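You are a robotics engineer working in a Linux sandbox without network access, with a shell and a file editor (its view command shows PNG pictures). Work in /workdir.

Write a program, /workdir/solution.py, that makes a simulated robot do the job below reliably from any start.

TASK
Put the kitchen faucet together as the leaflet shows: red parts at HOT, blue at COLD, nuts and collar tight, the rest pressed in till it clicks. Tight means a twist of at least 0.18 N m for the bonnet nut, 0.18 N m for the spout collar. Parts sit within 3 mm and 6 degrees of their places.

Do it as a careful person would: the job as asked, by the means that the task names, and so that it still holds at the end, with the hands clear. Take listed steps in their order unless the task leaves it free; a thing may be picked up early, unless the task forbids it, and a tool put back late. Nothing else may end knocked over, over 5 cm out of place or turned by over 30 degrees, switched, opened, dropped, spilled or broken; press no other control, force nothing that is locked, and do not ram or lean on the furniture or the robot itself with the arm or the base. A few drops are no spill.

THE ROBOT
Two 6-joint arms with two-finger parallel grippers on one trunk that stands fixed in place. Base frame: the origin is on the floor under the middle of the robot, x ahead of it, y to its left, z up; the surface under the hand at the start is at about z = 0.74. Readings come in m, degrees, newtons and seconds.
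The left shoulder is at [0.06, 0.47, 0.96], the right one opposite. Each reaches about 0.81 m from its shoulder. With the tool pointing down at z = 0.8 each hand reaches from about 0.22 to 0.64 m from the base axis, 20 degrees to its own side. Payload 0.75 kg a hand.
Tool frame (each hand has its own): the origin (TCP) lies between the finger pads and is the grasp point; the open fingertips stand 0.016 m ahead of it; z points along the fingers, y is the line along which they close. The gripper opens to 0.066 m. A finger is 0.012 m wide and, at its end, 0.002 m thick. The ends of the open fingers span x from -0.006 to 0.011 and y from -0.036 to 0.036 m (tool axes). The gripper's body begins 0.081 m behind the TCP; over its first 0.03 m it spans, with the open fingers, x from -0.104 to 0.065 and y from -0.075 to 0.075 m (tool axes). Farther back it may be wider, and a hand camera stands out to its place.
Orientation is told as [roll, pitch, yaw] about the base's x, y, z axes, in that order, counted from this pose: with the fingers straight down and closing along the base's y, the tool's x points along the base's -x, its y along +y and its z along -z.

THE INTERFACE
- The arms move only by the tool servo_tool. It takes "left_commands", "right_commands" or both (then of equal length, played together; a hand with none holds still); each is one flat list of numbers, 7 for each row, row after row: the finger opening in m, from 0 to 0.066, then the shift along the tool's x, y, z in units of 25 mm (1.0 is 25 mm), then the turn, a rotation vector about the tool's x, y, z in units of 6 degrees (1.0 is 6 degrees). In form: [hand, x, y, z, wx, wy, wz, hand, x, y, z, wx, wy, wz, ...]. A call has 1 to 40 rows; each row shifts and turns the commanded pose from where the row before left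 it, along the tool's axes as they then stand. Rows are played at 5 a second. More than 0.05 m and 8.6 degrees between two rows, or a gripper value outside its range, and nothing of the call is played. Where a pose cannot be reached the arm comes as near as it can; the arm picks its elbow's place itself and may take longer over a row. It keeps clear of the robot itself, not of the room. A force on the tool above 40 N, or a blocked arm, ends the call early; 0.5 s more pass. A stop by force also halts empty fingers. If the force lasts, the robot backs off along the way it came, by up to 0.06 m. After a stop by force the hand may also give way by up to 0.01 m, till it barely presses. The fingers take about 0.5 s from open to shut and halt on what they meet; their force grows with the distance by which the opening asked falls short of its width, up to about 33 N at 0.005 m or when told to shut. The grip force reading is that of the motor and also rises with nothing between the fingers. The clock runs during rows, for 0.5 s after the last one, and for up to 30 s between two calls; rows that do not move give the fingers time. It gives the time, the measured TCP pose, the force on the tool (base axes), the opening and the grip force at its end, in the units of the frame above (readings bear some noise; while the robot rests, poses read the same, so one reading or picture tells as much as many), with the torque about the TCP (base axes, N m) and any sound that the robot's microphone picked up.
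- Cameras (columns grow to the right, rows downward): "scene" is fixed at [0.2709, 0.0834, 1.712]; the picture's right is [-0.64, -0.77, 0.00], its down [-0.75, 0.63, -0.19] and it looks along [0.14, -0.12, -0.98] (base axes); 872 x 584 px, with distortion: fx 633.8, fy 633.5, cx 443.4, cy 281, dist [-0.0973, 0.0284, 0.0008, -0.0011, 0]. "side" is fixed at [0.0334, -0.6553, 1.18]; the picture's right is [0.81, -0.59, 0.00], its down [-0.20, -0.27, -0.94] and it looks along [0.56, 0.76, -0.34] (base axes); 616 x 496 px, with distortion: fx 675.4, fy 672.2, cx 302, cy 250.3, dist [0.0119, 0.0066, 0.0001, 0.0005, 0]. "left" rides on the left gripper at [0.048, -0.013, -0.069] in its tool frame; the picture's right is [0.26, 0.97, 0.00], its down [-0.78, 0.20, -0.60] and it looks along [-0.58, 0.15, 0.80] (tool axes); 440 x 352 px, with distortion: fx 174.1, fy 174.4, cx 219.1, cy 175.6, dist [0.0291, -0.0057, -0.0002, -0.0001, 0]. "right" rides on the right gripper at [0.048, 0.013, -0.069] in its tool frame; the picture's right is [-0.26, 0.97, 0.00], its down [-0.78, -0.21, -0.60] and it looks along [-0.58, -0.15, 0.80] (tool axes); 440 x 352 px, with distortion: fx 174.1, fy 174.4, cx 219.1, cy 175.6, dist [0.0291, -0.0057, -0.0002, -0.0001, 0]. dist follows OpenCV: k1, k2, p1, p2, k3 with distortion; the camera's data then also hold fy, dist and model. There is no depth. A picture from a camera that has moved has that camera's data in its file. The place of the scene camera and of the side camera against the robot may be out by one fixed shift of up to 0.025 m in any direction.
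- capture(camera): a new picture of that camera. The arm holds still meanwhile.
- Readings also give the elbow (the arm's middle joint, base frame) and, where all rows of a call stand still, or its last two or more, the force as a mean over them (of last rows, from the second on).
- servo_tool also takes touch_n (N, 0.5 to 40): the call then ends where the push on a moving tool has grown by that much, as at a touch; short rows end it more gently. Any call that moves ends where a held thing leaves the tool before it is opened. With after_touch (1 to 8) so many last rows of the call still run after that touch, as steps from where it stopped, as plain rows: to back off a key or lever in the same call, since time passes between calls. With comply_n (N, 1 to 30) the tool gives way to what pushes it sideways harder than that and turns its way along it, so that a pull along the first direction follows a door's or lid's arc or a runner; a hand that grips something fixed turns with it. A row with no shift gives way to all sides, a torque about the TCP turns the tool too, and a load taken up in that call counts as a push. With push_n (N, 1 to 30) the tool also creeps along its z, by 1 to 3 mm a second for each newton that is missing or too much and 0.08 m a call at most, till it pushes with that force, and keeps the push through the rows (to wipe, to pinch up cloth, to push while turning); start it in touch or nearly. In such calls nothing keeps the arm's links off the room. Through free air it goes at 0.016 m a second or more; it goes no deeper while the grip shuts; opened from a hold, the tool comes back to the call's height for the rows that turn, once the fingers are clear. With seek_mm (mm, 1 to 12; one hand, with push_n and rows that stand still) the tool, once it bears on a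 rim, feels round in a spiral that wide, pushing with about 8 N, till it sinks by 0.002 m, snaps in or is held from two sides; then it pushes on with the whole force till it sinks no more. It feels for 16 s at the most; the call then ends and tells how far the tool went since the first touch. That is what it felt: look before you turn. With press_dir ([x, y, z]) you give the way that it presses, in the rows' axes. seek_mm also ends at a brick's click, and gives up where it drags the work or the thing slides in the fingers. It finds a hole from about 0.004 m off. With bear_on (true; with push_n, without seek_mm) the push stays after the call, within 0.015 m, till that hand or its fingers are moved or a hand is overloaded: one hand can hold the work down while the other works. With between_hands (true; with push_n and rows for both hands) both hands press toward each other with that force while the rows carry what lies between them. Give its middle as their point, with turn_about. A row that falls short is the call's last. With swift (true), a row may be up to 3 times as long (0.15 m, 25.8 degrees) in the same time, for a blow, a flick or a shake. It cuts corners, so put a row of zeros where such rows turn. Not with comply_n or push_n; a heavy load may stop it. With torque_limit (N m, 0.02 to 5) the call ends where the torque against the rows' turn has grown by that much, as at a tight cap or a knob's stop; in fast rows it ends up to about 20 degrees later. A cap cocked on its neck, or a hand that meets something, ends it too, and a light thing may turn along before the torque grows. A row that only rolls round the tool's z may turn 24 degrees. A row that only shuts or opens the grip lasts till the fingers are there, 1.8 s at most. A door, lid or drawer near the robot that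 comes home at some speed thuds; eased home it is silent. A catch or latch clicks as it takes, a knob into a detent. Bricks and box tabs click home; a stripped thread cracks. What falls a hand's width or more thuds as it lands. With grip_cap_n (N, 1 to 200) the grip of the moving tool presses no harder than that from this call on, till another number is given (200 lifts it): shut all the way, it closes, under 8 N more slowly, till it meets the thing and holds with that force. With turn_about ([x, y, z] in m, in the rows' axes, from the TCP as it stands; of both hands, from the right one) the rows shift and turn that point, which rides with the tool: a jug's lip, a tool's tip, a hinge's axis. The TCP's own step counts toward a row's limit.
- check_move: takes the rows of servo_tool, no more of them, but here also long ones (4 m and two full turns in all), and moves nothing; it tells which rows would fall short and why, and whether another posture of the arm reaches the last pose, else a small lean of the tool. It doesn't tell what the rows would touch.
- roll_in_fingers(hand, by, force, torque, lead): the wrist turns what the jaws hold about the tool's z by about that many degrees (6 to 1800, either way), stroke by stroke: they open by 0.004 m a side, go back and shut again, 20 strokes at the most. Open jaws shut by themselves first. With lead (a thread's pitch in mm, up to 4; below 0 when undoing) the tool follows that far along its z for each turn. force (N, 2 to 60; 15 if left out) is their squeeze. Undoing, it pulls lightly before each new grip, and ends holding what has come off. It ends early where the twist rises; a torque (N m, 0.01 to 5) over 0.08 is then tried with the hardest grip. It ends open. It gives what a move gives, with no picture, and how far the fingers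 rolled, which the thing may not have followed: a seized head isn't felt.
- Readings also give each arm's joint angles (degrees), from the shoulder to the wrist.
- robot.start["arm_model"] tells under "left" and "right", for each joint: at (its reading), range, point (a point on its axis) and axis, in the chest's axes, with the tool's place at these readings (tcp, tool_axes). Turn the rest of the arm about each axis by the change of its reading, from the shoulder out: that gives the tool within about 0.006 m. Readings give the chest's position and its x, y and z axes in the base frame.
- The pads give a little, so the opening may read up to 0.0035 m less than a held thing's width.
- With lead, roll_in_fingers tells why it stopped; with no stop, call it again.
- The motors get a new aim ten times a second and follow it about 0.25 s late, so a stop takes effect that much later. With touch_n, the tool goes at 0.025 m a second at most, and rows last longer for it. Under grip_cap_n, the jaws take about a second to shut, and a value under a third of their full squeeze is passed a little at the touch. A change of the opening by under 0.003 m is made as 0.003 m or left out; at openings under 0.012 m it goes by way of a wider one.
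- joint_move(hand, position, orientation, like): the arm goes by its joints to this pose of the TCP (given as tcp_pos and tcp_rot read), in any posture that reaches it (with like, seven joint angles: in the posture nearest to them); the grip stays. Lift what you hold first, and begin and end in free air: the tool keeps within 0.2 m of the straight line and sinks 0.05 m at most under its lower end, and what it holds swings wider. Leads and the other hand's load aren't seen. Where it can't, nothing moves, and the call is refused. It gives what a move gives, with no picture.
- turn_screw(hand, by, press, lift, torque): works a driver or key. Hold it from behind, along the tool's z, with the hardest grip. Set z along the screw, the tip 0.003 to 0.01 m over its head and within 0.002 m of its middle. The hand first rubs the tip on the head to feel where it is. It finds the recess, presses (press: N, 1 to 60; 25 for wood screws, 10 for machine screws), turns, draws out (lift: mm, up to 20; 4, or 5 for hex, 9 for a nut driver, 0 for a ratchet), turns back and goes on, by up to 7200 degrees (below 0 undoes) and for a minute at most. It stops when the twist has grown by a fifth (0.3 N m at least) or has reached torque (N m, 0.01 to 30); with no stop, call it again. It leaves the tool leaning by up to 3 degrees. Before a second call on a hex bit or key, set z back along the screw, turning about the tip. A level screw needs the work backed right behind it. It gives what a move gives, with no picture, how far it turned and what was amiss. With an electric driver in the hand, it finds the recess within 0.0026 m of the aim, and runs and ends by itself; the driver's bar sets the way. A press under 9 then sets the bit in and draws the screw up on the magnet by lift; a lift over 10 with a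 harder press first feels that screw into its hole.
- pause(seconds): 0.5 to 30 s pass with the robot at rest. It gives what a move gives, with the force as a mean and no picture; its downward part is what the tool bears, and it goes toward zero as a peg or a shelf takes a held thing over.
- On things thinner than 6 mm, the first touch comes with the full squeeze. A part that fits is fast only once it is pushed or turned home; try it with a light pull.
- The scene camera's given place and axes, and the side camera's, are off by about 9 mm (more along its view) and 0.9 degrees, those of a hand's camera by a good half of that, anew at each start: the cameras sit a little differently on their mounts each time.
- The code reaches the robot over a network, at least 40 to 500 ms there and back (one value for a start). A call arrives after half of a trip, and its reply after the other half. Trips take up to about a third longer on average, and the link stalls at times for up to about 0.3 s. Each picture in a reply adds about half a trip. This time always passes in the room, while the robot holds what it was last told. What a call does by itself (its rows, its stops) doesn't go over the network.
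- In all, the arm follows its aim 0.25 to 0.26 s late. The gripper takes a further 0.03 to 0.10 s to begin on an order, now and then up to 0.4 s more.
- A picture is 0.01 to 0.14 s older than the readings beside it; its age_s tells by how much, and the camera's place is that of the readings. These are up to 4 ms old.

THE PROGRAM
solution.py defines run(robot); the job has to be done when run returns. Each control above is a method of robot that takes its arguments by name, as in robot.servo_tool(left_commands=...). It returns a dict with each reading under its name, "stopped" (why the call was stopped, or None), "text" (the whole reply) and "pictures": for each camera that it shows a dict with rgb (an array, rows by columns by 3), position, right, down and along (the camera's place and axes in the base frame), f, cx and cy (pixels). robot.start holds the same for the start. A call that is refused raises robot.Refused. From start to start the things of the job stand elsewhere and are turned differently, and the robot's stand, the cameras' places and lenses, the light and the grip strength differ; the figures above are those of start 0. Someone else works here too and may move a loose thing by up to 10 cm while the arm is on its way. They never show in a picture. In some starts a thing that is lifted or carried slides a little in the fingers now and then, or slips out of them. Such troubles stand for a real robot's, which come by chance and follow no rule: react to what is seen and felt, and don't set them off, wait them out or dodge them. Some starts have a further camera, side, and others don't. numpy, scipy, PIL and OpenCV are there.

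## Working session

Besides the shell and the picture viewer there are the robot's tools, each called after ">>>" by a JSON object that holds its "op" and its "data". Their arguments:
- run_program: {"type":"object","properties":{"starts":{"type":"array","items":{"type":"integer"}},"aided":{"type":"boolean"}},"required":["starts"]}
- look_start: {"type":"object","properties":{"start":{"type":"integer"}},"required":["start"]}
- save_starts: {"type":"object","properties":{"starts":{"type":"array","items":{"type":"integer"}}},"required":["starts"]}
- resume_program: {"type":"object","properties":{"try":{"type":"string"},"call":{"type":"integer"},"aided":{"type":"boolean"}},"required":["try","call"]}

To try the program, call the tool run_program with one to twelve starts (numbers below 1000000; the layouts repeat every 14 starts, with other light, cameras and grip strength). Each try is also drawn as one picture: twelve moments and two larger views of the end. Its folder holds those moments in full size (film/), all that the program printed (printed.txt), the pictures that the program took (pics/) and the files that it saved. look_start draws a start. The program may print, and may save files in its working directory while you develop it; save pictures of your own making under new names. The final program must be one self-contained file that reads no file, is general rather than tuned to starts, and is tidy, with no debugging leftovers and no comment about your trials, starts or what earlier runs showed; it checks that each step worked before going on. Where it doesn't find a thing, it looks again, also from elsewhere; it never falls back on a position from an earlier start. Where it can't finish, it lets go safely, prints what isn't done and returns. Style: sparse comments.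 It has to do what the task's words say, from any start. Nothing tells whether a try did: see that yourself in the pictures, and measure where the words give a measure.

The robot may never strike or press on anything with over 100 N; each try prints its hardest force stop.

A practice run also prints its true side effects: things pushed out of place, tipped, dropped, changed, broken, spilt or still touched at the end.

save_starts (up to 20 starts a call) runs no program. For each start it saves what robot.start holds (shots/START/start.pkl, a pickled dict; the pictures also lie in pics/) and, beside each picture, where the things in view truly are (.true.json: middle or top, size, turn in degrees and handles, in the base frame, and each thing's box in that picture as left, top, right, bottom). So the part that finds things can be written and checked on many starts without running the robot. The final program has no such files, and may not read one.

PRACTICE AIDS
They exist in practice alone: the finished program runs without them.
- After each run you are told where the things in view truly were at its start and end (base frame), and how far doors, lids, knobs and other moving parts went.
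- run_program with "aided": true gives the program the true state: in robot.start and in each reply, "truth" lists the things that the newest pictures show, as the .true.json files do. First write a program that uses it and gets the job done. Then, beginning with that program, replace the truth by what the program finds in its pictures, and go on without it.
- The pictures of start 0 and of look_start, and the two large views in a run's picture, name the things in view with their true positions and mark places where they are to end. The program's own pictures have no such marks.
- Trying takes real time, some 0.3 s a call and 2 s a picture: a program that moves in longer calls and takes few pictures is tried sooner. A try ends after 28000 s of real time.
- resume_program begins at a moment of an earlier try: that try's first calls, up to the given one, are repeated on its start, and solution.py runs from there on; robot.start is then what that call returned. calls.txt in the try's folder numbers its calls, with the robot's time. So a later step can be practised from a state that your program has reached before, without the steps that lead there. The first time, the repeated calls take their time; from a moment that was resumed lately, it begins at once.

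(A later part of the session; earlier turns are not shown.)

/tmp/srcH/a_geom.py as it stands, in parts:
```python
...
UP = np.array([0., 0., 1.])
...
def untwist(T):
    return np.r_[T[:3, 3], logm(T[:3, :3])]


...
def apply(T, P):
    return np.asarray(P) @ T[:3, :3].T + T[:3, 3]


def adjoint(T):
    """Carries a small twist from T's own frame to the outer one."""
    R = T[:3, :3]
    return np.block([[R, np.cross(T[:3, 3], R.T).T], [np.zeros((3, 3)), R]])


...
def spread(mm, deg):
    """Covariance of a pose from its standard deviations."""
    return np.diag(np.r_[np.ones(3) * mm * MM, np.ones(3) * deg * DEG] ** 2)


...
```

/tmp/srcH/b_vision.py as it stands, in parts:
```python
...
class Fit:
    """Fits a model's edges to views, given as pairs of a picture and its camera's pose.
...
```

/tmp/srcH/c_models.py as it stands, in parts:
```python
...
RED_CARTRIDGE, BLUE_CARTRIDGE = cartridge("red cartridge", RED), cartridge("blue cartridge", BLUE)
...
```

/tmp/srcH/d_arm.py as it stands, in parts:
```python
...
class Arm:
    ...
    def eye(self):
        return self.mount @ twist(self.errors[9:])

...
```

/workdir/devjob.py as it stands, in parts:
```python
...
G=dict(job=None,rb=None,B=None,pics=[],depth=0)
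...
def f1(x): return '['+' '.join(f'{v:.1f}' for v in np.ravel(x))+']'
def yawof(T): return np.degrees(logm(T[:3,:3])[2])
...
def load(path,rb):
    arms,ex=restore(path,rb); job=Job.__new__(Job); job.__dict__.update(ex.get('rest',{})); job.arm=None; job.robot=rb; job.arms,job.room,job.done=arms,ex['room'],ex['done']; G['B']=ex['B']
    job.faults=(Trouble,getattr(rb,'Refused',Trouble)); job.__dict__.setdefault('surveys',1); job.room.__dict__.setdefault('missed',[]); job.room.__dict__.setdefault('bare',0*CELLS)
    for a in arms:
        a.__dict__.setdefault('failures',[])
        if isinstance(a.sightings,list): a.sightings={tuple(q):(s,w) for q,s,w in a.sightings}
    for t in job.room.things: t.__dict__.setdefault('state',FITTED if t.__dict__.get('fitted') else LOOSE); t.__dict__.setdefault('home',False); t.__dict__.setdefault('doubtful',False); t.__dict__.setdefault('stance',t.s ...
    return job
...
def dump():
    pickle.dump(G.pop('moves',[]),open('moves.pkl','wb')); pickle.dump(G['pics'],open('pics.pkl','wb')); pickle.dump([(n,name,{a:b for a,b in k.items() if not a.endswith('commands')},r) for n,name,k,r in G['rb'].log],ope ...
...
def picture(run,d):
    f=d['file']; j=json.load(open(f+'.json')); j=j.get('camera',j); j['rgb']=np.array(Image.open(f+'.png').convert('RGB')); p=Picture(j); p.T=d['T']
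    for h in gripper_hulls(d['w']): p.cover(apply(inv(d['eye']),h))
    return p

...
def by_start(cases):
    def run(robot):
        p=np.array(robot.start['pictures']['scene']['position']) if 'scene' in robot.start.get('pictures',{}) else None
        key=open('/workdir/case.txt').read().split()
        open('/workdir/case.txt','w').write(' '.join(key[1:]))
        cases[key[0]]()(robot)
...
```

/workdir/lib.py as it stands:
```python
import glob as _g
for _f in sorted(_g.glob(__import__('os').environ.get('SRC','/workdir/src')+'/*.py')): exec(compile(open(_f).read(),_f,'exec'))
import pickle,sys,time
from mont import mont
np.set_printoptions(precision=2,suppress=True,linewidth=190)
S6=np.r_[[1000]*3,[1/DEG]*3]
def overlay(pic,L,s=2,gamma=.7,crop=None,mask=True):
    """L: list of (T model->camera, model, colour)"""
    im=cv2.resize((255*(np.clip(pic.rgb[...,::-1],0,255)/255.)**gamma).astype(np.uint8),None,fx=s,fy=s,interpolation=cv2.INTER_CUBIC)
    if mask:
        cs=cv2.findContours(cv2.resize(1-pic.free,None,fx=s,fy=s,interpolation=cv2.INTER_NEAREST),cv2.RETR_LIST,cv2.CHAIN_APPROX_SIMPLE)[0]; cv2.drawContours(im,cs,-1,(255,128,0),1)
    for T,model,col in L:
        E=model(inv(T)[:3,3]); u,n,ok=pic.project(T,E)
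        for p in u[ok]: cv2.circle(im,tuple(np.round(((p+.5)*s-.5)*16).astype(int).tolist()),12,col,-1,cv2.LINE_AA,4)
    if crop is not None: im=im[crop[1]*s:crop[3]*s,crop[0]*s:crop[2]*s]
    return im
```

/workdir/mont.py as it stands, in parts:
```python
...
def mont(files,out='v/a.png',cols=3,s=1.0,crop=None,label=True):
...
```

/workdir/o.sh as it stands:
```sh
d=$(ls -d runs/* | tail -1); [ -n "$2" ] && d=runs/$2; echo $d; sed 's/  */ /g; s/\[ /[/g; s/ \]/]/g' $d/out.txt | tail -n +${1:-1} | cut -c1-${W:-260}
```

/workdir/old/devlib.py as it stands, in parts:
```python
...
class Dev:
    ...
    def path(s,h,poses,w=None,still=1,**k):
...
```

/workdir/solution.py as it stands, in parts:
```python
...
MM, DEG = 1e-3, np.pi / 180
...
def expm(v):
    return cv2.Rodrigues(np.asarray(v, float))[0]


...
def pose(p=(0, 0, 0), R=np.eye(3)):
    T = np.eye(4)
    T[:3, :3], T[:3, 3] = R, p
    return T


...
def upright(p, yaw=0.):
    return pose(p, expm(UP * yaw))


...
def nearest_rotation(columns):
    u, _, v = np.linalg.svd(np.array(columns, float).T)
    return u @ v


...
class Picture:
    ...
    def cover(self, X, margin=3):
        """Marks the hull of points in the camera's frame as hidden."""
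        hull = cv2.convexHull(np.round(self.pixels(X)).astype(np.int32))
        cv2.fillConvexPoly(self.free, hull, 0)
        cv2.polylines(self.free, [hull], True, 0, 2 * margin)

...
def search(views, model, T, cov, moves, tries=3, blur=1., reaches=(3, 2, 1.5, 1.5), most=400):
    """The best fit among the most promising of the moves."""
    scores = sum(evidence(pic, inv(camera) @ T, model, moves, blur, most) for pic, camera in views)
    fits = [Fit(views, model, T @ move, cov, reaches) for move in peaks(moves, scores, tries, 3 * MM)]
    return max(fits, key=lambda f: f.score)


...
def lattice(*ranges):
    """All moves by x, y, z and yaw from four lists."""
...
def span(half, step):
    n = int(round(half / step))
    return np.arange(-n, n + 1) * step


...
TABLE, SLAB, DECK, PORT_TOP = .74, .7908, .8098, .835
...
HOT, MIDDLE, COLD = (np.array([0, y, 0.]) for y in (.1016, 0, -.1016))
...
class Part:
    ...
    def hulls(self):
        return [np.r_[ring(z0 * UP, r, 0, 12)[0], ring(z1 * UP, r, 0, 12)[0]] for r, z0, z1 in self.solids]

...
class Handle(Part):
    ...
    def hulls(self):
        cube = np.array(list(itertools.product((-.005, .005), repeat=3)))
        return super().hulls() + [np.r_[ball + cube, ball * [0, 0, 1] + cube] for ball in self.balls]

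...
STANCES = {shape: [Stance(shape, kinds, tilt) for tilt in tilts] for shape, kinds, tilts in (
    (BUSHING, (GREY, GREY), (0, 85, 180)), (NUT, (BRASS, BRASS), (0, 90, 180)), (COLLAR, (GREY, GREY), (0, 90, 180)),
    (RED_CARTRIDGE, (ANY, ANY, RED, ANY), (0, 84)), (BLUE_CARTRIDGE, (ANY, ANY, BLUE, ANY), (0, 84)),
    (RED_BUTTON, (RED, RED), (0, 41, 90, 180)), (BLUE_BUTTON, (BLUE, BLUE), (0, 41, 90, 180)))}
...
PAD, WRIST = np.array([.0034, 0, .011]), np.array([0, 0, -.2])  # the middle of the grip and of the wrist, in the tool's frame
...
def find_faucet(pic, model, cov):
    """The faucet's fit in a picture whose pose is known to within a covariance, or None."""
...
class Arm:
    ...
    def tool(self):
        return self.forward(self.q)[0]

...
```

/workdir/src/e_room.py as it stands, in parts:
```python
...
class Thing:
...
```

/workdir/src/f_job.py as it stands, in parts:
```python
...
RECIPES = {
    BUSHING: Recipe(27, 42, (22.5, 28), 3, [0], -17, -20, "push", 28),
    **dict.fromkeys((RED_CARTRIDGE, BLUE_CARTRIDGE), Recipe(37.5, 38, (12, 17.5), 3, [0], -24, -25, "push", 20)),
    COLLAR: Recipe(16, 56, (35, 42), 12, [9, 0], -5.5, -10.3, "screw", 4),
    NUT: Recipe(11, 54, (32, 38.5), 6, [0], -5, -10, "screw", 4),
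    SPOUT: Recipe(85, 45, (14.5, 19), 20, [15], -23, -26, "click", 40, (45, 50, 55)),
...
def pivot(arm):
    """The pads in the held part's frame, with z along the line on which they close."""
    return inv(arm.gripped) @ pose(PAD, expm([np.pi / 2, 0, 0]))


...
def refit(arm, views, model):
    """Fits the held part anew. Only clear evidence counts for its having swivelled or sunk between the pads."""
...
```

```bash
cd /workdir && cp old/solution_069.py solution.py && W=200 sh o.sh 1 | grep -v "way \|TRUTH" | tail -70
```

```text
runs/070_start351
39 t83 stock 16 pics: cartridge board [-32.4 249.4 740.9], spout board [-28.8 -239.8 740.4], spout [43.0 -216.0 742.2], bonnet nut [-159.6 130.8 740.7], bonnet nut [-86.7 141.7 740.3], spout collar [-
39 t83 B [-509.8 -0.5 0.0] 0.0
39 t83 STEP 0 spout bushing cpu 32
39 t83 pick right spout bushing [-104.0 -260.8 764.1] az -11 lean 28 strain 6.9
41 t118 locate reg- q 0.45 s 45 alt [4.4] d [-1.1 -0.4 -0.0] | true-est [1.4 -0.1 -0.2] yaw 4 tilt 0
43 t120 locate reg- q 0.48 s 49 alt [] d [-0.3 -0.1 -0.0] | true-est [1.7 0.1 -0.1] yaw 4 tilt 0
46 t123 locate reg- q 0.47 s 47 alt [] d [-0.9 0.5 0.0] | true-est [2.6 -0.4 -0.1] yaw 4 tilt 0
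50 t129 grip r F[3.3 1.2 5.6] Mz -0.05 w 25.1 31.7 
53 t132 inspect reg- q 0.52 s 39 d [-0.3 0.1 0.9 -0.0 0.2 0.0] w 25.1 foot[-107.9 -158.8 -33.1] tilt[0.3 0.1] | true-est [1.3 0.1 1.1] yaw 5 tilt 0
55 t143 inspect reg[-0.1 -0.2 -0.0] q 0.47 s 35 d [0.0 0.0 -0.1 0.0 -0.0 -0.0] w 25.1 foot[-2.9 -1.0 13.8] tilt[0.6 0.5] | true-est [0.1 -0.3 0.2] yaw 61 tilt 1
61 t149 inspect reg[0.1 -0.0 0.2] q 0.51 s 38 d [-0.4 -0.0 0.6 0.0 0.1 -0.0] w 25.1 foot[-1.3 1.2 1.1] tilt[-0.2 0.4] | true-est [-0.5 -0.4 0.9] yaw 62 tilt 0
65 t152 inspect reg[0.1 -0.2 -0.2] q 0.50 s 37 d [0.3 0.0 -0.4 -0.0 -0.1 0.0] w 25.1 foot[-0.4 -0.3 3.4] tilt[-0.1 0.1] | true-est [-0.4 0.1 0.6] yaw 62 tilt 0
66 t154 push 0 r F[-0.2 -0.7 2.9] Mz 0.06 w 25.1 foot[-0.0 -0.3 -3.2] tilt[0.1 -0.2] 
67 t155 push 3 r F[-4.6 -5.1 1.4] Mz -0.09 w 25.1 foot[-0.5 -0.4 -4.9] tilt[0.1 0.1] 
68 t157 push 0 r F[1.0 1.4 2.8] Mz -0.02 w 25.1 foot[-0.3 0.0 -16.8] tilt[-0.2 0.0] 
69 t158 push 4 r F[-4.4 -5.1 2.4] Mz 0.09 w 25.1 foot[-0.5 -0.3 -20.3] tilt[0.1 0.2] 
70 t159 push 8 r F[-3.5 -3.1 9.0] Mz 0.03 w 25.1 foot[-0.4 -0.3 -20.4] tilt[0.1 0.3] 
71 t160 push 12 r F[-1.6 0.4 13.5] Mz 0.02 w 25.1 foot[-0.5 -0.3 -20.4] tilt[0.1 0.2] 
72 t161 push 16 r F[0.0 1.2 15.8] Mz 0.01 w 25.1 foot[-0.4 -0.4 -20.4] tilt[0.1 0.2] 
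73 t163 push 0 r F[-4.0 -2.6 5.0] Mz -0.08 w 25.0 foot[-0.5 -0.2 -20.5] tilt[0.1 -0.0] 
76 t167 CHECK spout bushing reg[-0.2 0.0 0.0] rise -0.3 q 0.69 yaw 60.2 | true-est [-0.8 -0.3 0.0] yaw 62 tilt 0
76 t167 STEP 1 red cartridge cpu 60
76 t167 pick left red cartridge [-104.4 258.6 744.2] az -38 lean 20 strain 0.3
79 t177 locate reg[0.8 1.4 0.8] q 0.51 s 68 alt [5.2] d [-0.5 1.3 -0.0] | true-est [0.8 -0.3 -0.2] yaw -8 tilt 0
81 t179 locate reg[0.3 -0.1 0.2] q 0.52 s 70 alt [] d [0.3 0.2 -0.0] | true-est [0.4 -0.4 -0.1] yaw -8 tilt 0
83 t181 locate reg[-0.0 0.0 0.9] q 0.50 s 65 alt [] d [-0.1 0.2 -0.0] | true-est [0.5 -0.5 -0.1] yaw -8 tilt 0
85 t185 grip l F[-2.9 2.6 1.6] Mz -0.03 w 14.5 30.7 
88 t188 inspect reg- q 0.42 s 43 d [-0.1 0.5 -0.0 0.4 -0.0 -0.0] w 14.5 foot[-106.1 158.5 -52.3] tilt[0.2 0.1] | true-est [0.2 -0.4 -0.7] yaw -7 tilt 1
90 t195 inspect reg[-0.1 0.6 0.0] q 0.51 s 48 d [-0.0 0.0 0.3 -0.1 0.0 0.1] w 14.5 foot[-1.0 0.1 17.0] tilt[0.0 -0.3] | true-est [0.2 0.0 -1.0] yaw -14 tilt 1
96 t201 inspect reg[-0.1 -0.1 -0.1] q 0.52 s 48 d [-0.1 0.1 0.3 0.1 -0.1 0.0] w 14.5 foot[-0.8 1.0 -1.0] tilt[-0.1 0.1] | true-est [-0.0 0.1 0.0] yaw -14 tilt 1
102 t207 inspect reg[0.1 0.0 -0.0] q 0.53 s 50 d [-0.2 -0.1 0.3 0.1 -0.0 -0.1] w 14.5 foot[-0.8 0.5 2.4] tilt[0.3 -0.4] | true-est [-0.0 0.7 -0.4] yaw -13 tilt 1
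103 t208 push 0 l F[0.8 -2.4 2.8] Mz 0.05 w 14.5 foot[0.1 -0.9 -4.0] tilt[-0.0 0.3] 
104 t211 push 0 l F[-5.8 3.0 1.0] Mz 0.01 w 14.5 foot[-0.7 -0.5 -22.9] tilt[-0.1 0.3] 
105 t212 push 4 l F[0.6 -2.4 5.1] Mz 0.03 w 14.5 foot[-0.6 -0.3 -24.6] tilt[-0.0 0.2] 
106 t213 push 8 l F[3.0 -2.4 6.2] Mz 0.02 w 14.5 foot[-0.5 -0.1 -24.6] tilt[-0.1 0.2] 
107 t214 push 12 l F[5.1 -4.4 10.7] Mz -0.08 w 14.5 foot[-0.5 -0.1 -24.7] tilt[-0.0 0.1] 
108 t216 push 16 l F[1.7 -1.1 11.8] Mz -0.08 w 14.5 foot[-0.4 -0.2 -25.0] tilt[0.1 0.0] 
109 t218 push 0 l F[6.4 -5.0 4.5] Mz -0.06 w 14.5 foot[0.3 -1.0 -25.0] tilt[-0.1 0.2] 
112 t222 CHECK red cartridge reg[-0.1 -0.3 0.0] rise 1.0 q 0.40 yaw -15.0 | true-est [0.2 0.1 0.0] yaw -14 tilt 0
FINAL spout bushing | true-est [-0.8 -0.3 0.0] yaw 62 tilt 0
FINAL red cartridge | true-est [0.2 0.1 0.0] yaw -14 tilt 0
FINAL blue cartridge | true-est [-49.9 353.3 -66.0] yaw -8 tilt 0
FINAL spout collar | true-est [-178.8 21.6 -84.7] yaw 5 tilt 0
FINAL bonnet nut | true-est [-86.9 40.1 -85.0] yaw -14 tilt 0
FINAL bonnet nut | true-est [-86.9 243.3 -85.0] yaw -14 tilt 0
FINAL spout | true-est [42.7 -216.3 -67.0] yaw 4 tilt 1
FINAL cross handle | true-est [-169.7 -168.9 -109.7] yaw 20 tilt 0
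FINAL cross handle | true-est [-169.7 34.3 -109.7] yaw 20 tilt 0
FINAL red button | true-est [0.1 143.1 -124.3] yaw -8 tilt 0
FINAL blue button | true-est [44.1 340.4 -124.3] yaw -8 tilt 0
116 t226 END done 2 cpu 65
```

```bash
cd /workdir && cat > t140.py <<'E'
from devjob import *
import types
D=[d for d in pickle.load(open('runs/070_start351/pics.pkl','rb')) if d['tag']=='inspect' and d['side']=='left']
d=D[-1]; eye,held=d['eye'],d['held']
def pic_of(n):
    return picture(None,dict(file=f'runs/069_start351/pics/{n}_left',T=np.eye(4),w=.0145,eye=eye))
shape=RED_CARTRIDGE
arm=types.SimpleNamespace(thing=Thing(shape,np.eye(4)),gripped=held,held=held,eye=eye)
f=Fit([(pic_of(163),eye)],shape,held,spread(2,2)); arm.gripped=arm.held=f.T
ims=[]
for n in (163,166,172,178,183):
    pic=pic_of(n); views=[(pic,eye)]
    g0=arm.gripped
    pads=pivot(arm); grip=RECIPES[shape].grip
    cov = lambda deg: adjoint(pads) @ spread([1.5, 1.5, .3], [.6, .6, deg]) @ adjoint(pads).T + spread(.01,[.01,.01,2])
    fit=Fit(views,shape,g0,cov(.7))
    refit(arm,views,shape); s=G['last_fit']
    print(n,f'fit q {fit.quality:.2f} s {fit.support:.0f} score {fit.score:.1f} | slid q {s.quality:.2f} s {s.support:.0f} score {s.score:.1f}',f1(untwist(inv(g0)@s.T)*S6),'side',round(norm(apply(inv(s.T) @ g0, grip * UP)[:2])*1000,1),'TAKEN' if arm.gripped is not g0 else '')
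    ims.append(overlay(pic,[(inv(eye)@fit.T,shape,(0,255,0)),(inv(eye)@s.T,shape,(255,0,255))],s=3,crop=(150,40,280,210)))
mont(ims,cols=5)
E
python t140.py
```

```text
163 fit q 0.27 s 27 score 7.4 | slid q 0.55 s 50 score 27.8 [5.5 -3.4 2.9 -3.6 -5.7 -0.0] side 2.3 TAKEN
166 fit q 0.53 s 49 score 25.9 | slid q 0.58 s 56 score 32.8 [-2.6 1.5 -2.1 3.4 6.6 0.1] side 2.1 
172 fit q 0.53 s 48 score 25.5 | slid q 0.53 s 52 score 27.5 [-4.7 2.7 -2.1 5.4 10.0 0.1] side 2.5 
178 fit q 0.52 s 48 score 25.0 | slid q 0.55 s 52 score 28.3 [-2.0 1.2 -1.9 2.8 5.3 0.2] side 1.8 
183 fit q 0.55 s 50 score 27.9 | slid q 0.66 s 64 score 42.2 [-3.1 1.8 -1.8 3.7 6.9 0.1] side 1.8 TAKEN
```

View /workdir/v/a.png

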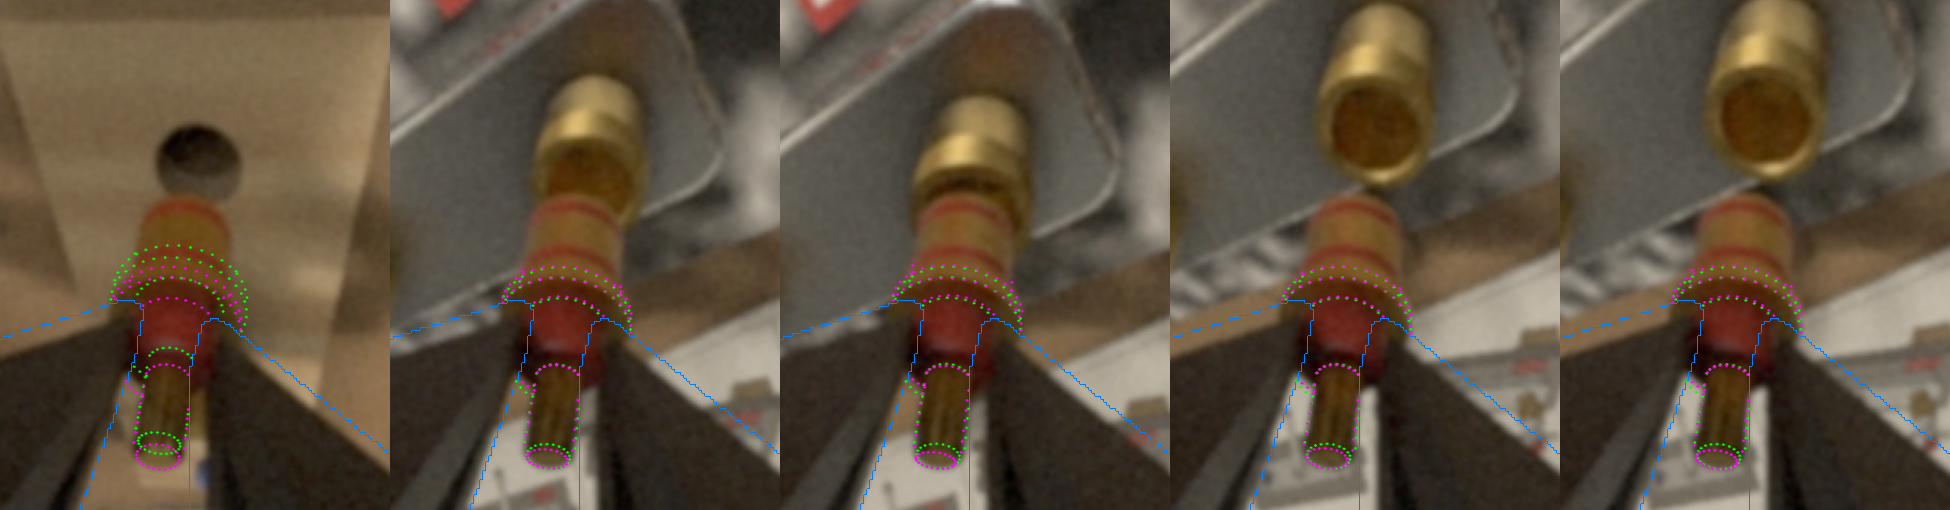

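```bash
cd /workdir && grep -n "^class Part" -A78 solution.py; grep -n "^STANCES" -B42 -A6 solution.py | head -90; grep -n "^def find_faucet" -A14 solution.py
```

```text
430:class Part:
431-    """A round part, in mm from its foot: solids (radius, from, to), rims (radius, height, kind, side),
432-    walls and coloured bands (radius, from, to, kind), and the bore's radius at the foot and at the top."""
433-
434-    period, tilt, rest = 0., 0., np.eye(4)
435-
436-    def __init__(self, name, solids, rims, walls=(), bands=(), bores=()):
437-        self.name, self.solids, self.bores = name, np.array(solids) * MM, np.array(bores) * MM
438-        self.rims = [(r * MM, z * MM, kind, side) for r, z, kind, side in rims]
439-        self.walls, self.bands = ([(r * MM, z0 * MM, z1 * MM, kind) for r, z0, z1, kind in each] for each in (walls, bands))
440-        self.radius, _, self.height = self.solids.max(0)
441-        self.points = np.concatenate(self.hulls())
442-
443-    def pieces(self, eye):
444-        for r, z, kind, side in self.rims:
445-            rim = ring(z * UP, r, kind, 16 + 2 * int(r / MM))
446-            yield [e[side * (rim[2] @ eye - r) >= 0] for e in rim]
447-        for r, z0, z1, kind in self.walls:
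448-            yield from flanks(np.zeros(3), r, z0, z1, eye, kind)
449-        yield from self.limbs(eye)
450-
451-    def limbs(self, eye):
452-        return []
453-
454-    def stripes(self, eye):
455-        for r, z0, z1, kind in self.bands:
456-            for z, end in ((z0, -UP), (z1, UP)):
457-                P, tangent, out, kinds = ring(z * UP, r, kind, 48)
458-                yield [e[out @ eye > r] for e in (P, tangent, np.tile(end, (48, 1)), kinds)]
459-
460-    def hides(self, P, eye):
461-        cores = self.solids + np.array([-.5, .3, -1.5]) * MM
462-        return np.any([behind_cylinder(P, eye, np.zeros(3), *core) for core in cores], 0)
463-
464-    def hulls(self):
465-        return [np.r_[ring(z0 * UP, r, 0, 12)[0], ring(z1 * UP, r, 0, 12)[0]] for r, z0, z1 in self.solids]
466-
467-    def distance(self, P):
468-        return np.min([cylinder_distance(P, *solid) for solid in self.solids], 0)
469-
470-    def __call__(self, eye):
471-        edges = joined(self.pieces(eye))
472-        seen = ~self.hides(edges[0], eye)
473-        return [e[seen] for e in edges]
474-
475-
476-class Handle(Part):
477-    """A cross handle, whose balls and spokes show edges of some kind at some radii."""
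478-
479-    period = np.pi / 2
480-    balls = [23.8 * MM * heading(a) + 22 * MM * UP for a in np.arange(4) * np.pi / 2]
481-
482-    def __init__(self, ball, spoke, kind):
483-        super().__init__("cross handle", [(14.3, 0, 2), (11, 2, 32.1)], [(11, 32.1, GREY, ROUND), (4.5, 31.3, ANY, ROUND)])
484-        self.ball, self.spoke, self.kind = ball * MM, spoke * MM, kind
485-
486-    def limbs(self, eye):
487-        for ball in self.balls:
488-            out = ball * [1, 1, 0] / norm(ball[:2])
489-            across = np.cross(out, eye - ball) / norm(np.cross(out, eye - ball))
490-            for side in (across, -across):
491-                end = ball + self.spoke * side
492-                yield segment(end - .012 * out, end - .005 * out, side, self.kind, 1.5 * MM)
493-            along = np.cross(eye - ball, across) / norm(eye - ball)
494-            a = np.radians(np.arange(-120, 121, 24))[:, None]
495-            rim = np.cos(a) * along + np.sin(a) * across
496-            yield ball + self.ball * rim, np.cos(a) * across - np.sin(a) * along, rim, np.full(len(a), self.kind)
497-
498-    def hulls(self):
499-        cube = np.array(list(itertools.product((-.005, .005), repeat=3)))
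500-        return super().hulls() + [np.r_[ball + cube, ball * [0, 0, 1] + cube] for ball in self.balls]
501-
502-    def distance(self, P):
503-        return np.minimum(super().distance(P), cylinder_distance(P, .029, .017, .027))
504-
505-
506-class Spout(Part):
507-    """The gooseneck, with its outlet toward -x."""
508-
589-
590-    def distance(self, P):
591-        return box_distance(P, *self.box)
592-
593-    def __call__(self, eye):
594-        return joined(segment(*side, ANY, 5 * MM) for side in rectangle(*self.box.T[:2].ravel(), self.box[1, 2]))
595-
596-
597-def cartridge(name, colour):
598-    return Part(name, [(10, 0, 25), (12.45, 25, 28), (8.2, 28, 40), (3.9, 40, 56)],
599-                [(3.25, 56, ANY, ROUND), (8, 38.4, colour, FAR), (8.2, 28, colour, NEAR), (3.9, 40, ANY, NEAR),
600-                 (12.45, 28, ANY, ROUND), (12.45, 25, ANY, NEAR)],
601-                [(3.9, 41, 55, ANY), (8.2, 29, 38, colour), (10, 15, 24, ANY)],
602-                [(10, 4, 7, colour), (10, 17, 20, colour), (8.2, 28.3, 39.7, colour)])
603-
604-
605-def button(name, colour):
606-    return Part(name, [(3.5, 0, 5), (9.1, 5, 14)], [(9, 14, colour, FAR), (9, 5, colour, NEAR)], [(9.1, 6, 13, colour)])
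607-
608-
609-RED_CARTRIDGE, BLUE_CARTRIDGE = cartridge("red cartridge", RED), cartridge("blue cartridge", BLUE)
610-RED_BUTTON, BLUE_BUTTON = button("red button", RED), button("blue button", BLUE)
611-NUT = Part("bonnet nut", [(17, 16, 18.2), (18.9, 0, 16)],
612-           [(17, 18.2, ANY, ROUND), (8.55, 16.8, ANY, ROUND), (18.9, 1.2, BRASS, NEAR)],
613-           [(18.9, 2, 15, BRASS)], bores=(14.4, 8.55))
614-COLLAR = Part("spout collar", [(18.5, 23, 25.1), (20.4, 0, 23)], [(18.45, 25.1, GREY, ROUND), (9.72, 23.95, ANY, ROUND)],
615-              bores=(15.9, 9.72))
616-HANDLE, RAISED_HANDLE = Handle(4.8, 2.8, GREY), Handle(5.9, 3.9, ANY)  # near the table, the chrome's outline mirrors the wood
617-BUSHING = Part("spout bushing", [(12, 0, 20), (13.6, 20, 29)],
618-               [(13.5, 29, WHITE, FAR), (13.3, 29, ANY, NEAR), (9.1, 29, DARK, ROUND), (13.6, 20, ANY, NEAR)],
619-               [(13.6, 21, 28, ANY)])
620-SPOUT, BARE_SPOUT = Spout("spout", .05), Spout("spout", .003)
621-SPOUT_BOARD, CARTRIDGE_BOARD = Board("spout board", 95, 36, 44), Board("cartridge board", 102, 40, 18)
622-
623-# How many there are of each shape, the holes in the boards that parts come in, and where to look first for the others.
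624-STOCK = {CARTRIDGE_BOARD: 1, SPOUT_BOARD: 1, SPOUT: 1, NUT: 2, COLLAR: 1, HANDLE: 2,
625-         BUSHING: 1, RED_CARTRIDGE: 1, BLUE_CARTRIDGE: 1, RED_BUTTON: 1, BLUE_BUTTON: 1}
626-HOLES = {SPOUT: (SPOUT_BOARD, (.075, .018, .002)), BUSHING: (SPOUT_BOARD, (-.076, -.016, .024)),
627-         RED_CARTRIDGE: (CARTRIDGE_BOARD, (-.072, 0, .004)), BLUE_CARTRIDGE: (CARTRIDGE_BOARD, (-.017, 0, .004)),
628-         RED_BUTTON: (CARTRIDGE_BOARD, (.033, 0, .013)), BLUE_BUTTON: (CARTRIDGE_BOARD, (.078, 0, .013))}
629-ZONES = {CARTRIDGE_BOARD: ((-.2, .15), (.11, .34)), SPOUT_BOARD: ((-.14, -.33), (.11, -.14)), HANDLE: ((-.27, -.35), (-.04, .34))}
630-# A part's stances on level ground, some more for when it leans on something, and the tilts from which it drops nearer to upright.
631:STANCES = {shape: [Stance(shape, kinds, tilt) for tilt in tilts] for shape, kinds, tilts in (
632-    (BUSHING, (GREY, GREY), (0, 85, 180)), (NUT, (BRASS, BRASS), (0, 90, 180)), (COLLAR, (GREY, GREY), (0, 90, 180)),
633-    (RED_CARTRIDGE, (ANY, ANY, RED, ANY), (0, 84)), (BLUE_CARTRIDGE, (ANY, ANY, BLUE, ANY), (0, 84)),
634-    (RED_BUTTON, (RED, RED), (0, 41, 90, 180)), (BLUE_BUTTON, (BLUE, BLUE), (0, 41, 90, 180)))}
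635:STANCES[HANDLE] = [HANDLE] + [Stance(HANDLE, (GREY, GREY), *angles) for angles in ((45, 11), (45, -11), (56, 45), (180, 0))]
636-LEANINGS = {shape: [Stance(shape, stances[1].kinds, tilt, spin) for tilt in (30, 60, 120, 150)
637-                    for spin in (0, 45)[:1 + (shape is HANDLE)]] for shape, stances in STANCES.items()}
638-BRINKS = {shape: [Stance(shape, (), tilt, 45 * (tilt > 45)) for tilt in tilts] for shape, tilts in (
639-    (BUSHING, (16, 115)), (NUT, (25, 102)), (COLLAR, (22, 106)), (HANDLE, (18, 92)),
640-    (RED_CARTRIDGE, (8,)), (BLUE_CARTRIDGE, (8,)), (RED_BUTTON, (110,)), (BLUE_BUTTON, (110,)))}
641-# How a part's colour differs from the wood's, if not by being bluer.
666:def find_faucet(pic, model, cov):
667-    """The faucet's fit in a picture whose pose is known to within a covariance, or None."""
668-    cov, slab = adjoint(pic.T) @ cov @ adjoint(pic.T).T, adjoint(pose(SLAB * UP))
669-    doubt = np.sqrt(np.diag(inv(slab) @ cov @ inv(slab).T)[:3].max())
670-    fit, vague = Fit([(pic, pic.T)], model, np.eye(4), cov), doubt > 4 * MM
671-    if vague or fit.quality < .6:
672-        wide = span(np.clip(2 * doubt, .024, .12), .004)
673-        moves = lattice(wide, wide, [0], span((12 if vague else 4) * DEG, 2 * DEG))
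674-        loose = cov + slab @ spread(6, 1) @ slab.T
675-        far = search([(pic, pic.T)], model, np.eye(4), loose, moves, 5, 1.5, (9, 6, 4, 3, 2, 1.5, 1.5))
676-        if far.score > fit.score + (0 if vague else 20 + fit.score / 4):
677-            fit = far
678-    if fit.support > 40 and fit.quality > max(.52 - fit.support / 2000, .4):
679-        return fit
680-
```

```bash
cd /workdir && grep -n "^class Stance" -A42 solution.py; cat > t141.py <<'E'
from devjob import *
import types
D=[d for d in pickle.load(open('runs/070_start351/pics.pkl','rb')) if d['tag']=='inspect' and d['side']=='left']
d=D[-1]; eye,held=d['eye'],d['held']
shape=RED_CARTRIDGE
full=STANCES[shape][0]
def pic_of(n):
    f=f'runs/069_start351/pics/{n}_left'
    p=picture(None,dict(file=f,T=np.eye(4),w=.0145,eye=eye)); j=json.load(open(f+'.json'))
    p.T=pose([-.51,0,0])@pose(j['position'],nearest_rotation([j[k] for k in ('right','down','along')])); return p
ims=[]
p=pic_of(178)
pads=inv(held) @ pose(PAD, expm([np.pi / 2, 0, 0]))
moves=pads @ lattice(*[span(.008, .002)] * 2, [0], span(20 * DEG, 4 * DEG)) @ inv(pads)
H=search([(pic_of(n),eye) for n in (163,166,172,178,183)],full,held,spread(2,3),moves,6); print('full model fit',H.quality,H.support,f1(untwist(inv(held)@H.T)*S6)); H=H.T
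bel=None
for n in (183,178,172,166):
    pic=pic_of(n); b=copy.deepcopy(pic)
    for h in shape.hulls(): b.cover(apply(inv(eye)@H,h),5)
    f=find_faucet(b,faucet_body,spread(15,3)); cam=inv(f.T)@pic.T; tool=cam@inv(eye); T=tool@H
    print(n,f'faucet q {f.quality:.2f} s {f.support:.0f}','foot',f1((T[:3,3]-HOT-PORT_TOP*UP)*1000),'tilt',f1(np.degrees(T[:2,2])))
    if bel is None:
        bel=inv(tool)@upright(HOT+(PORT_TOP+.003)*UP,yawof(T)*DEG); print('believed - true',f1(untwist(inv(H)@bel)*S6),'grip point in tool',f1(apply(bel,.0375*UP)*1000),f1(apply(H,.0375*UP)*1000))
    ims.append(overlay(pic,[(inv(eye)@H,full,(0,255,0)),(inv(eye)@bel,shape,(255,0,255))],s=3,crop=(150,30,280,210)))
mont(ims[::-1],cols=5)
pickle.dump((eye,H,bel),open('H351.pkl','wb'))
E
python t141.py
```

```text
556:class Stance:
557-    """A way in which a part can lie on the table. Rest is its pose over the place where it lies."""
558-
559-    def __init__(self, shape, kinds, tilt, spin=0):
560-        self.shape, self.kinds, self.height = shape, kinds, shape.height
561-        self.tilt, self.period = tilt * DEG, 2 * np.pi if tilt % 180 else shape.period
562-        R = expm([0, self.tilt, 0]) @ expm(UP * spin * DEG * bool(shape.period))
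563-        x, _, z = R @ shape.points.T
564-        self.rest = pose([-(x.min() + x.max()) / 2, 0, -z.min()], R)
565-
566-    def __call__(self, eye):
567-        eye, pieces = apply(inv(self.rest), eye), []
568-        for (r, z0, z1), kind in zip(self.shape.solids, self.kinds):
569-            pieces += flanks(np.zeros(3), r, z0, z1, eye, kind)
570-            for z, end in ((z0, -UP), (z1, UP)):
571-                P, tangent, out, kinds = ring(z * UP, r, kind, 16 + 2 * int(r / MM))
572-                pieces.append([e[(out @ eye > r) | ((eye - z * UP) @ end > 0)] for e in (P, tangent, out + end, kinds)])
573-        ends = zip(self.shape.bores, (0, self.shape.height), (-UP, UP))
574-        pieces += [ring(z * UP, r, ANY, 16 + 2 * int(r / MM)) for r, z, end in ends if (eye - z * UP) @ end > 0]
575-        edges = joined([*pieces, *self.shape.limbs(eye)])
576-        edges[3][self.shape.hides(edges[0], 2 * edges[0] - eye)] = ANY
577-        edges = joined([edges, *self.shape.stripes(eye)])
578-        seen = ~self.shape.hides(edges[0], eye)
579-        return placed(self.rest, [e[seen] for e in edges])
580-
581-
582-class Board:
583-    """A wooden block that parts come in."""
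584-
585-    period, tilt, rest = 2 * np.pi, 0., np.eye(4)
586-
587-    def __init__(self, name, x, y, z):
588-        self.name, self.box = name, np.array([(-x, -y, 0), (x, y, z)]) * MM
589-
590-    def distance(self, P):
591-        return box_distance(P, *self.box)
592-
593-    def __call__(self, eye):
594-        return joined(segment(*side, ANY, 5 * MM) for side in rectangle(*self.box.T[:2].ravel(), self.box[1, 2]))
595-
596-
597-def cartridge(name, colour):
598-    return Part(name, [(10, 0, 25), (12.45, 25, 28), (8.2, 28, 40), (3.9, 40, 56)],
full model fit 0.5004695290906198 620.5822160723685 [2.6 -2.0 -0.1 -0.1 2.7 0.1]
183 faucet q 0.56 s 240 foot [4.5 -3.9 24.6] tilt [-1.9 4.7]
believed - true [-6.5 4.1 -21.1 4.1 3.0 0.0] grip point in tool [13.4 -0.6 29.7] [1.2 1.2 11.8]
178 faucet q 0.56 s 241 foot [4.0 -3.4 25.1] tilt [-1.3 4.5]
172 faucet q 0.67 s 183 foot [-1.1 -0.0 2.8] tilt [2.7 0.1]
166 faucet q 0.61 s 206 foot [-2.9 0.9 16.7] tilt [2.8 -0.2]
```

View /workdir/v/a.png

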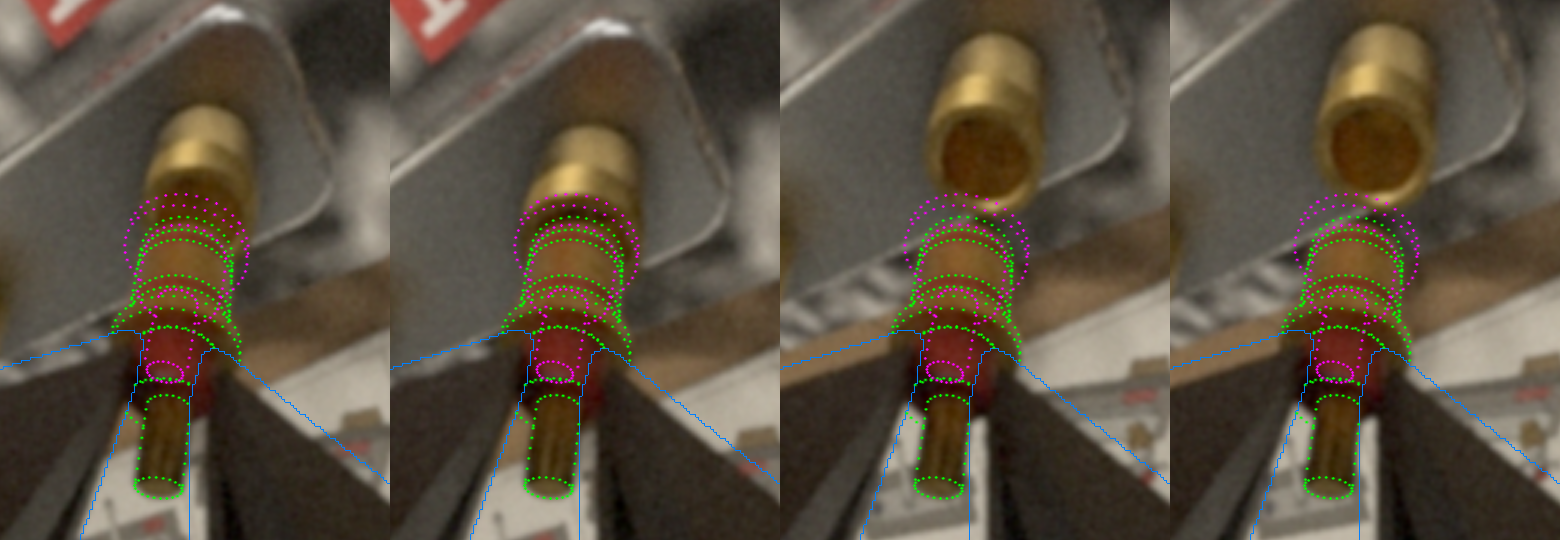

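```bash
cd /workdir && cat > t142.py <<'E'
import json,glob,os,numpy as np,sys
from mont import mont
def caps(run):
    calls=[l.split() for l in open(f'runs/{run}/calls.txt') if l[0].isdigit()]
    C=[c for c in calls if c[3]=='capture']
    F=sorted((f for f in glob.glob(f'runs/{run}/pics/*.json') if not os.path.basename(f).startswith('000') and 'true' not in f),key=lambda f:int(os.path.basename(f).split('_')[0]))
    out=[]
    for c,f in zip(C,F):
        j=json.load(open(f)); out.append((int(c[0]),float(c[1]),f[:-5]+'.png',np.array(j['position']),np.array(j['along'])))
    return out
def surveys(C):
    return [i for i in range(12,len(C)) if 'left' in C[i][2] and np.linalg.norm(C[i][3]-[.325,.113,1.104])<.035 and 'left' in C[min(i+1,len(C)-1)][2] and np.linalg.norm(C[min(i+1,len(C)-1)][3]-[.43,.25,1.1])<.05]
if __name__=='__main__':
    files=[]
    for run in sys.argv[1:]:
        C=caps(run)
        for i in surveys(C):
            print(run,'survey at call',C[i][0],'t',C[i][1],[ (c[0],c[1],os.path.basename(c[2])) for c in C[i-3:i]])
            files+=[c[2] for c in C[i-3:i]]
    mont(files,cols=6,s=.66)
E
python t142.py 069_start350 069_start356 069_start358 069_start359 069_start360
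```

```text
069_start350 survey at call 166 t 344.5 [(151, 311.2, '179_right.png'), (161, 326.5, '190_right.png'), (164, 339.3, '194_left.png')]
069_start350 survey at call 501 t 1013.0 [(486, 985.2, '534_right.png'), (489, 988.4, '537_right.png'), (494, 996.2, '543_right.png')]
069_start356 survey at call 181 t 383.8 [(166, 349.0, '196_right.png'), (176, 365.1, '207_right.png'), (178, 375.4, '210_right.png')]
069_start358 survey at call 198 t 393.1 [(182, 365.4, '210_right.png'), (184, 367.6, '213_right.png'), (191, 377.0, '220_right.png')]
069_start359 survey at call 851 t 1608.6 [(837, 1571.8, '895_scene.png'), (846, 1587.9, '904_right.png'), (849, 1601.3, '907_left.png')]
069_start360 survey at call 156 t 337.2 [(141, 305.5, '168_right.png'), (151, 322.0, '179_right.png'), (154, 333.3, '183_left.png')]
```

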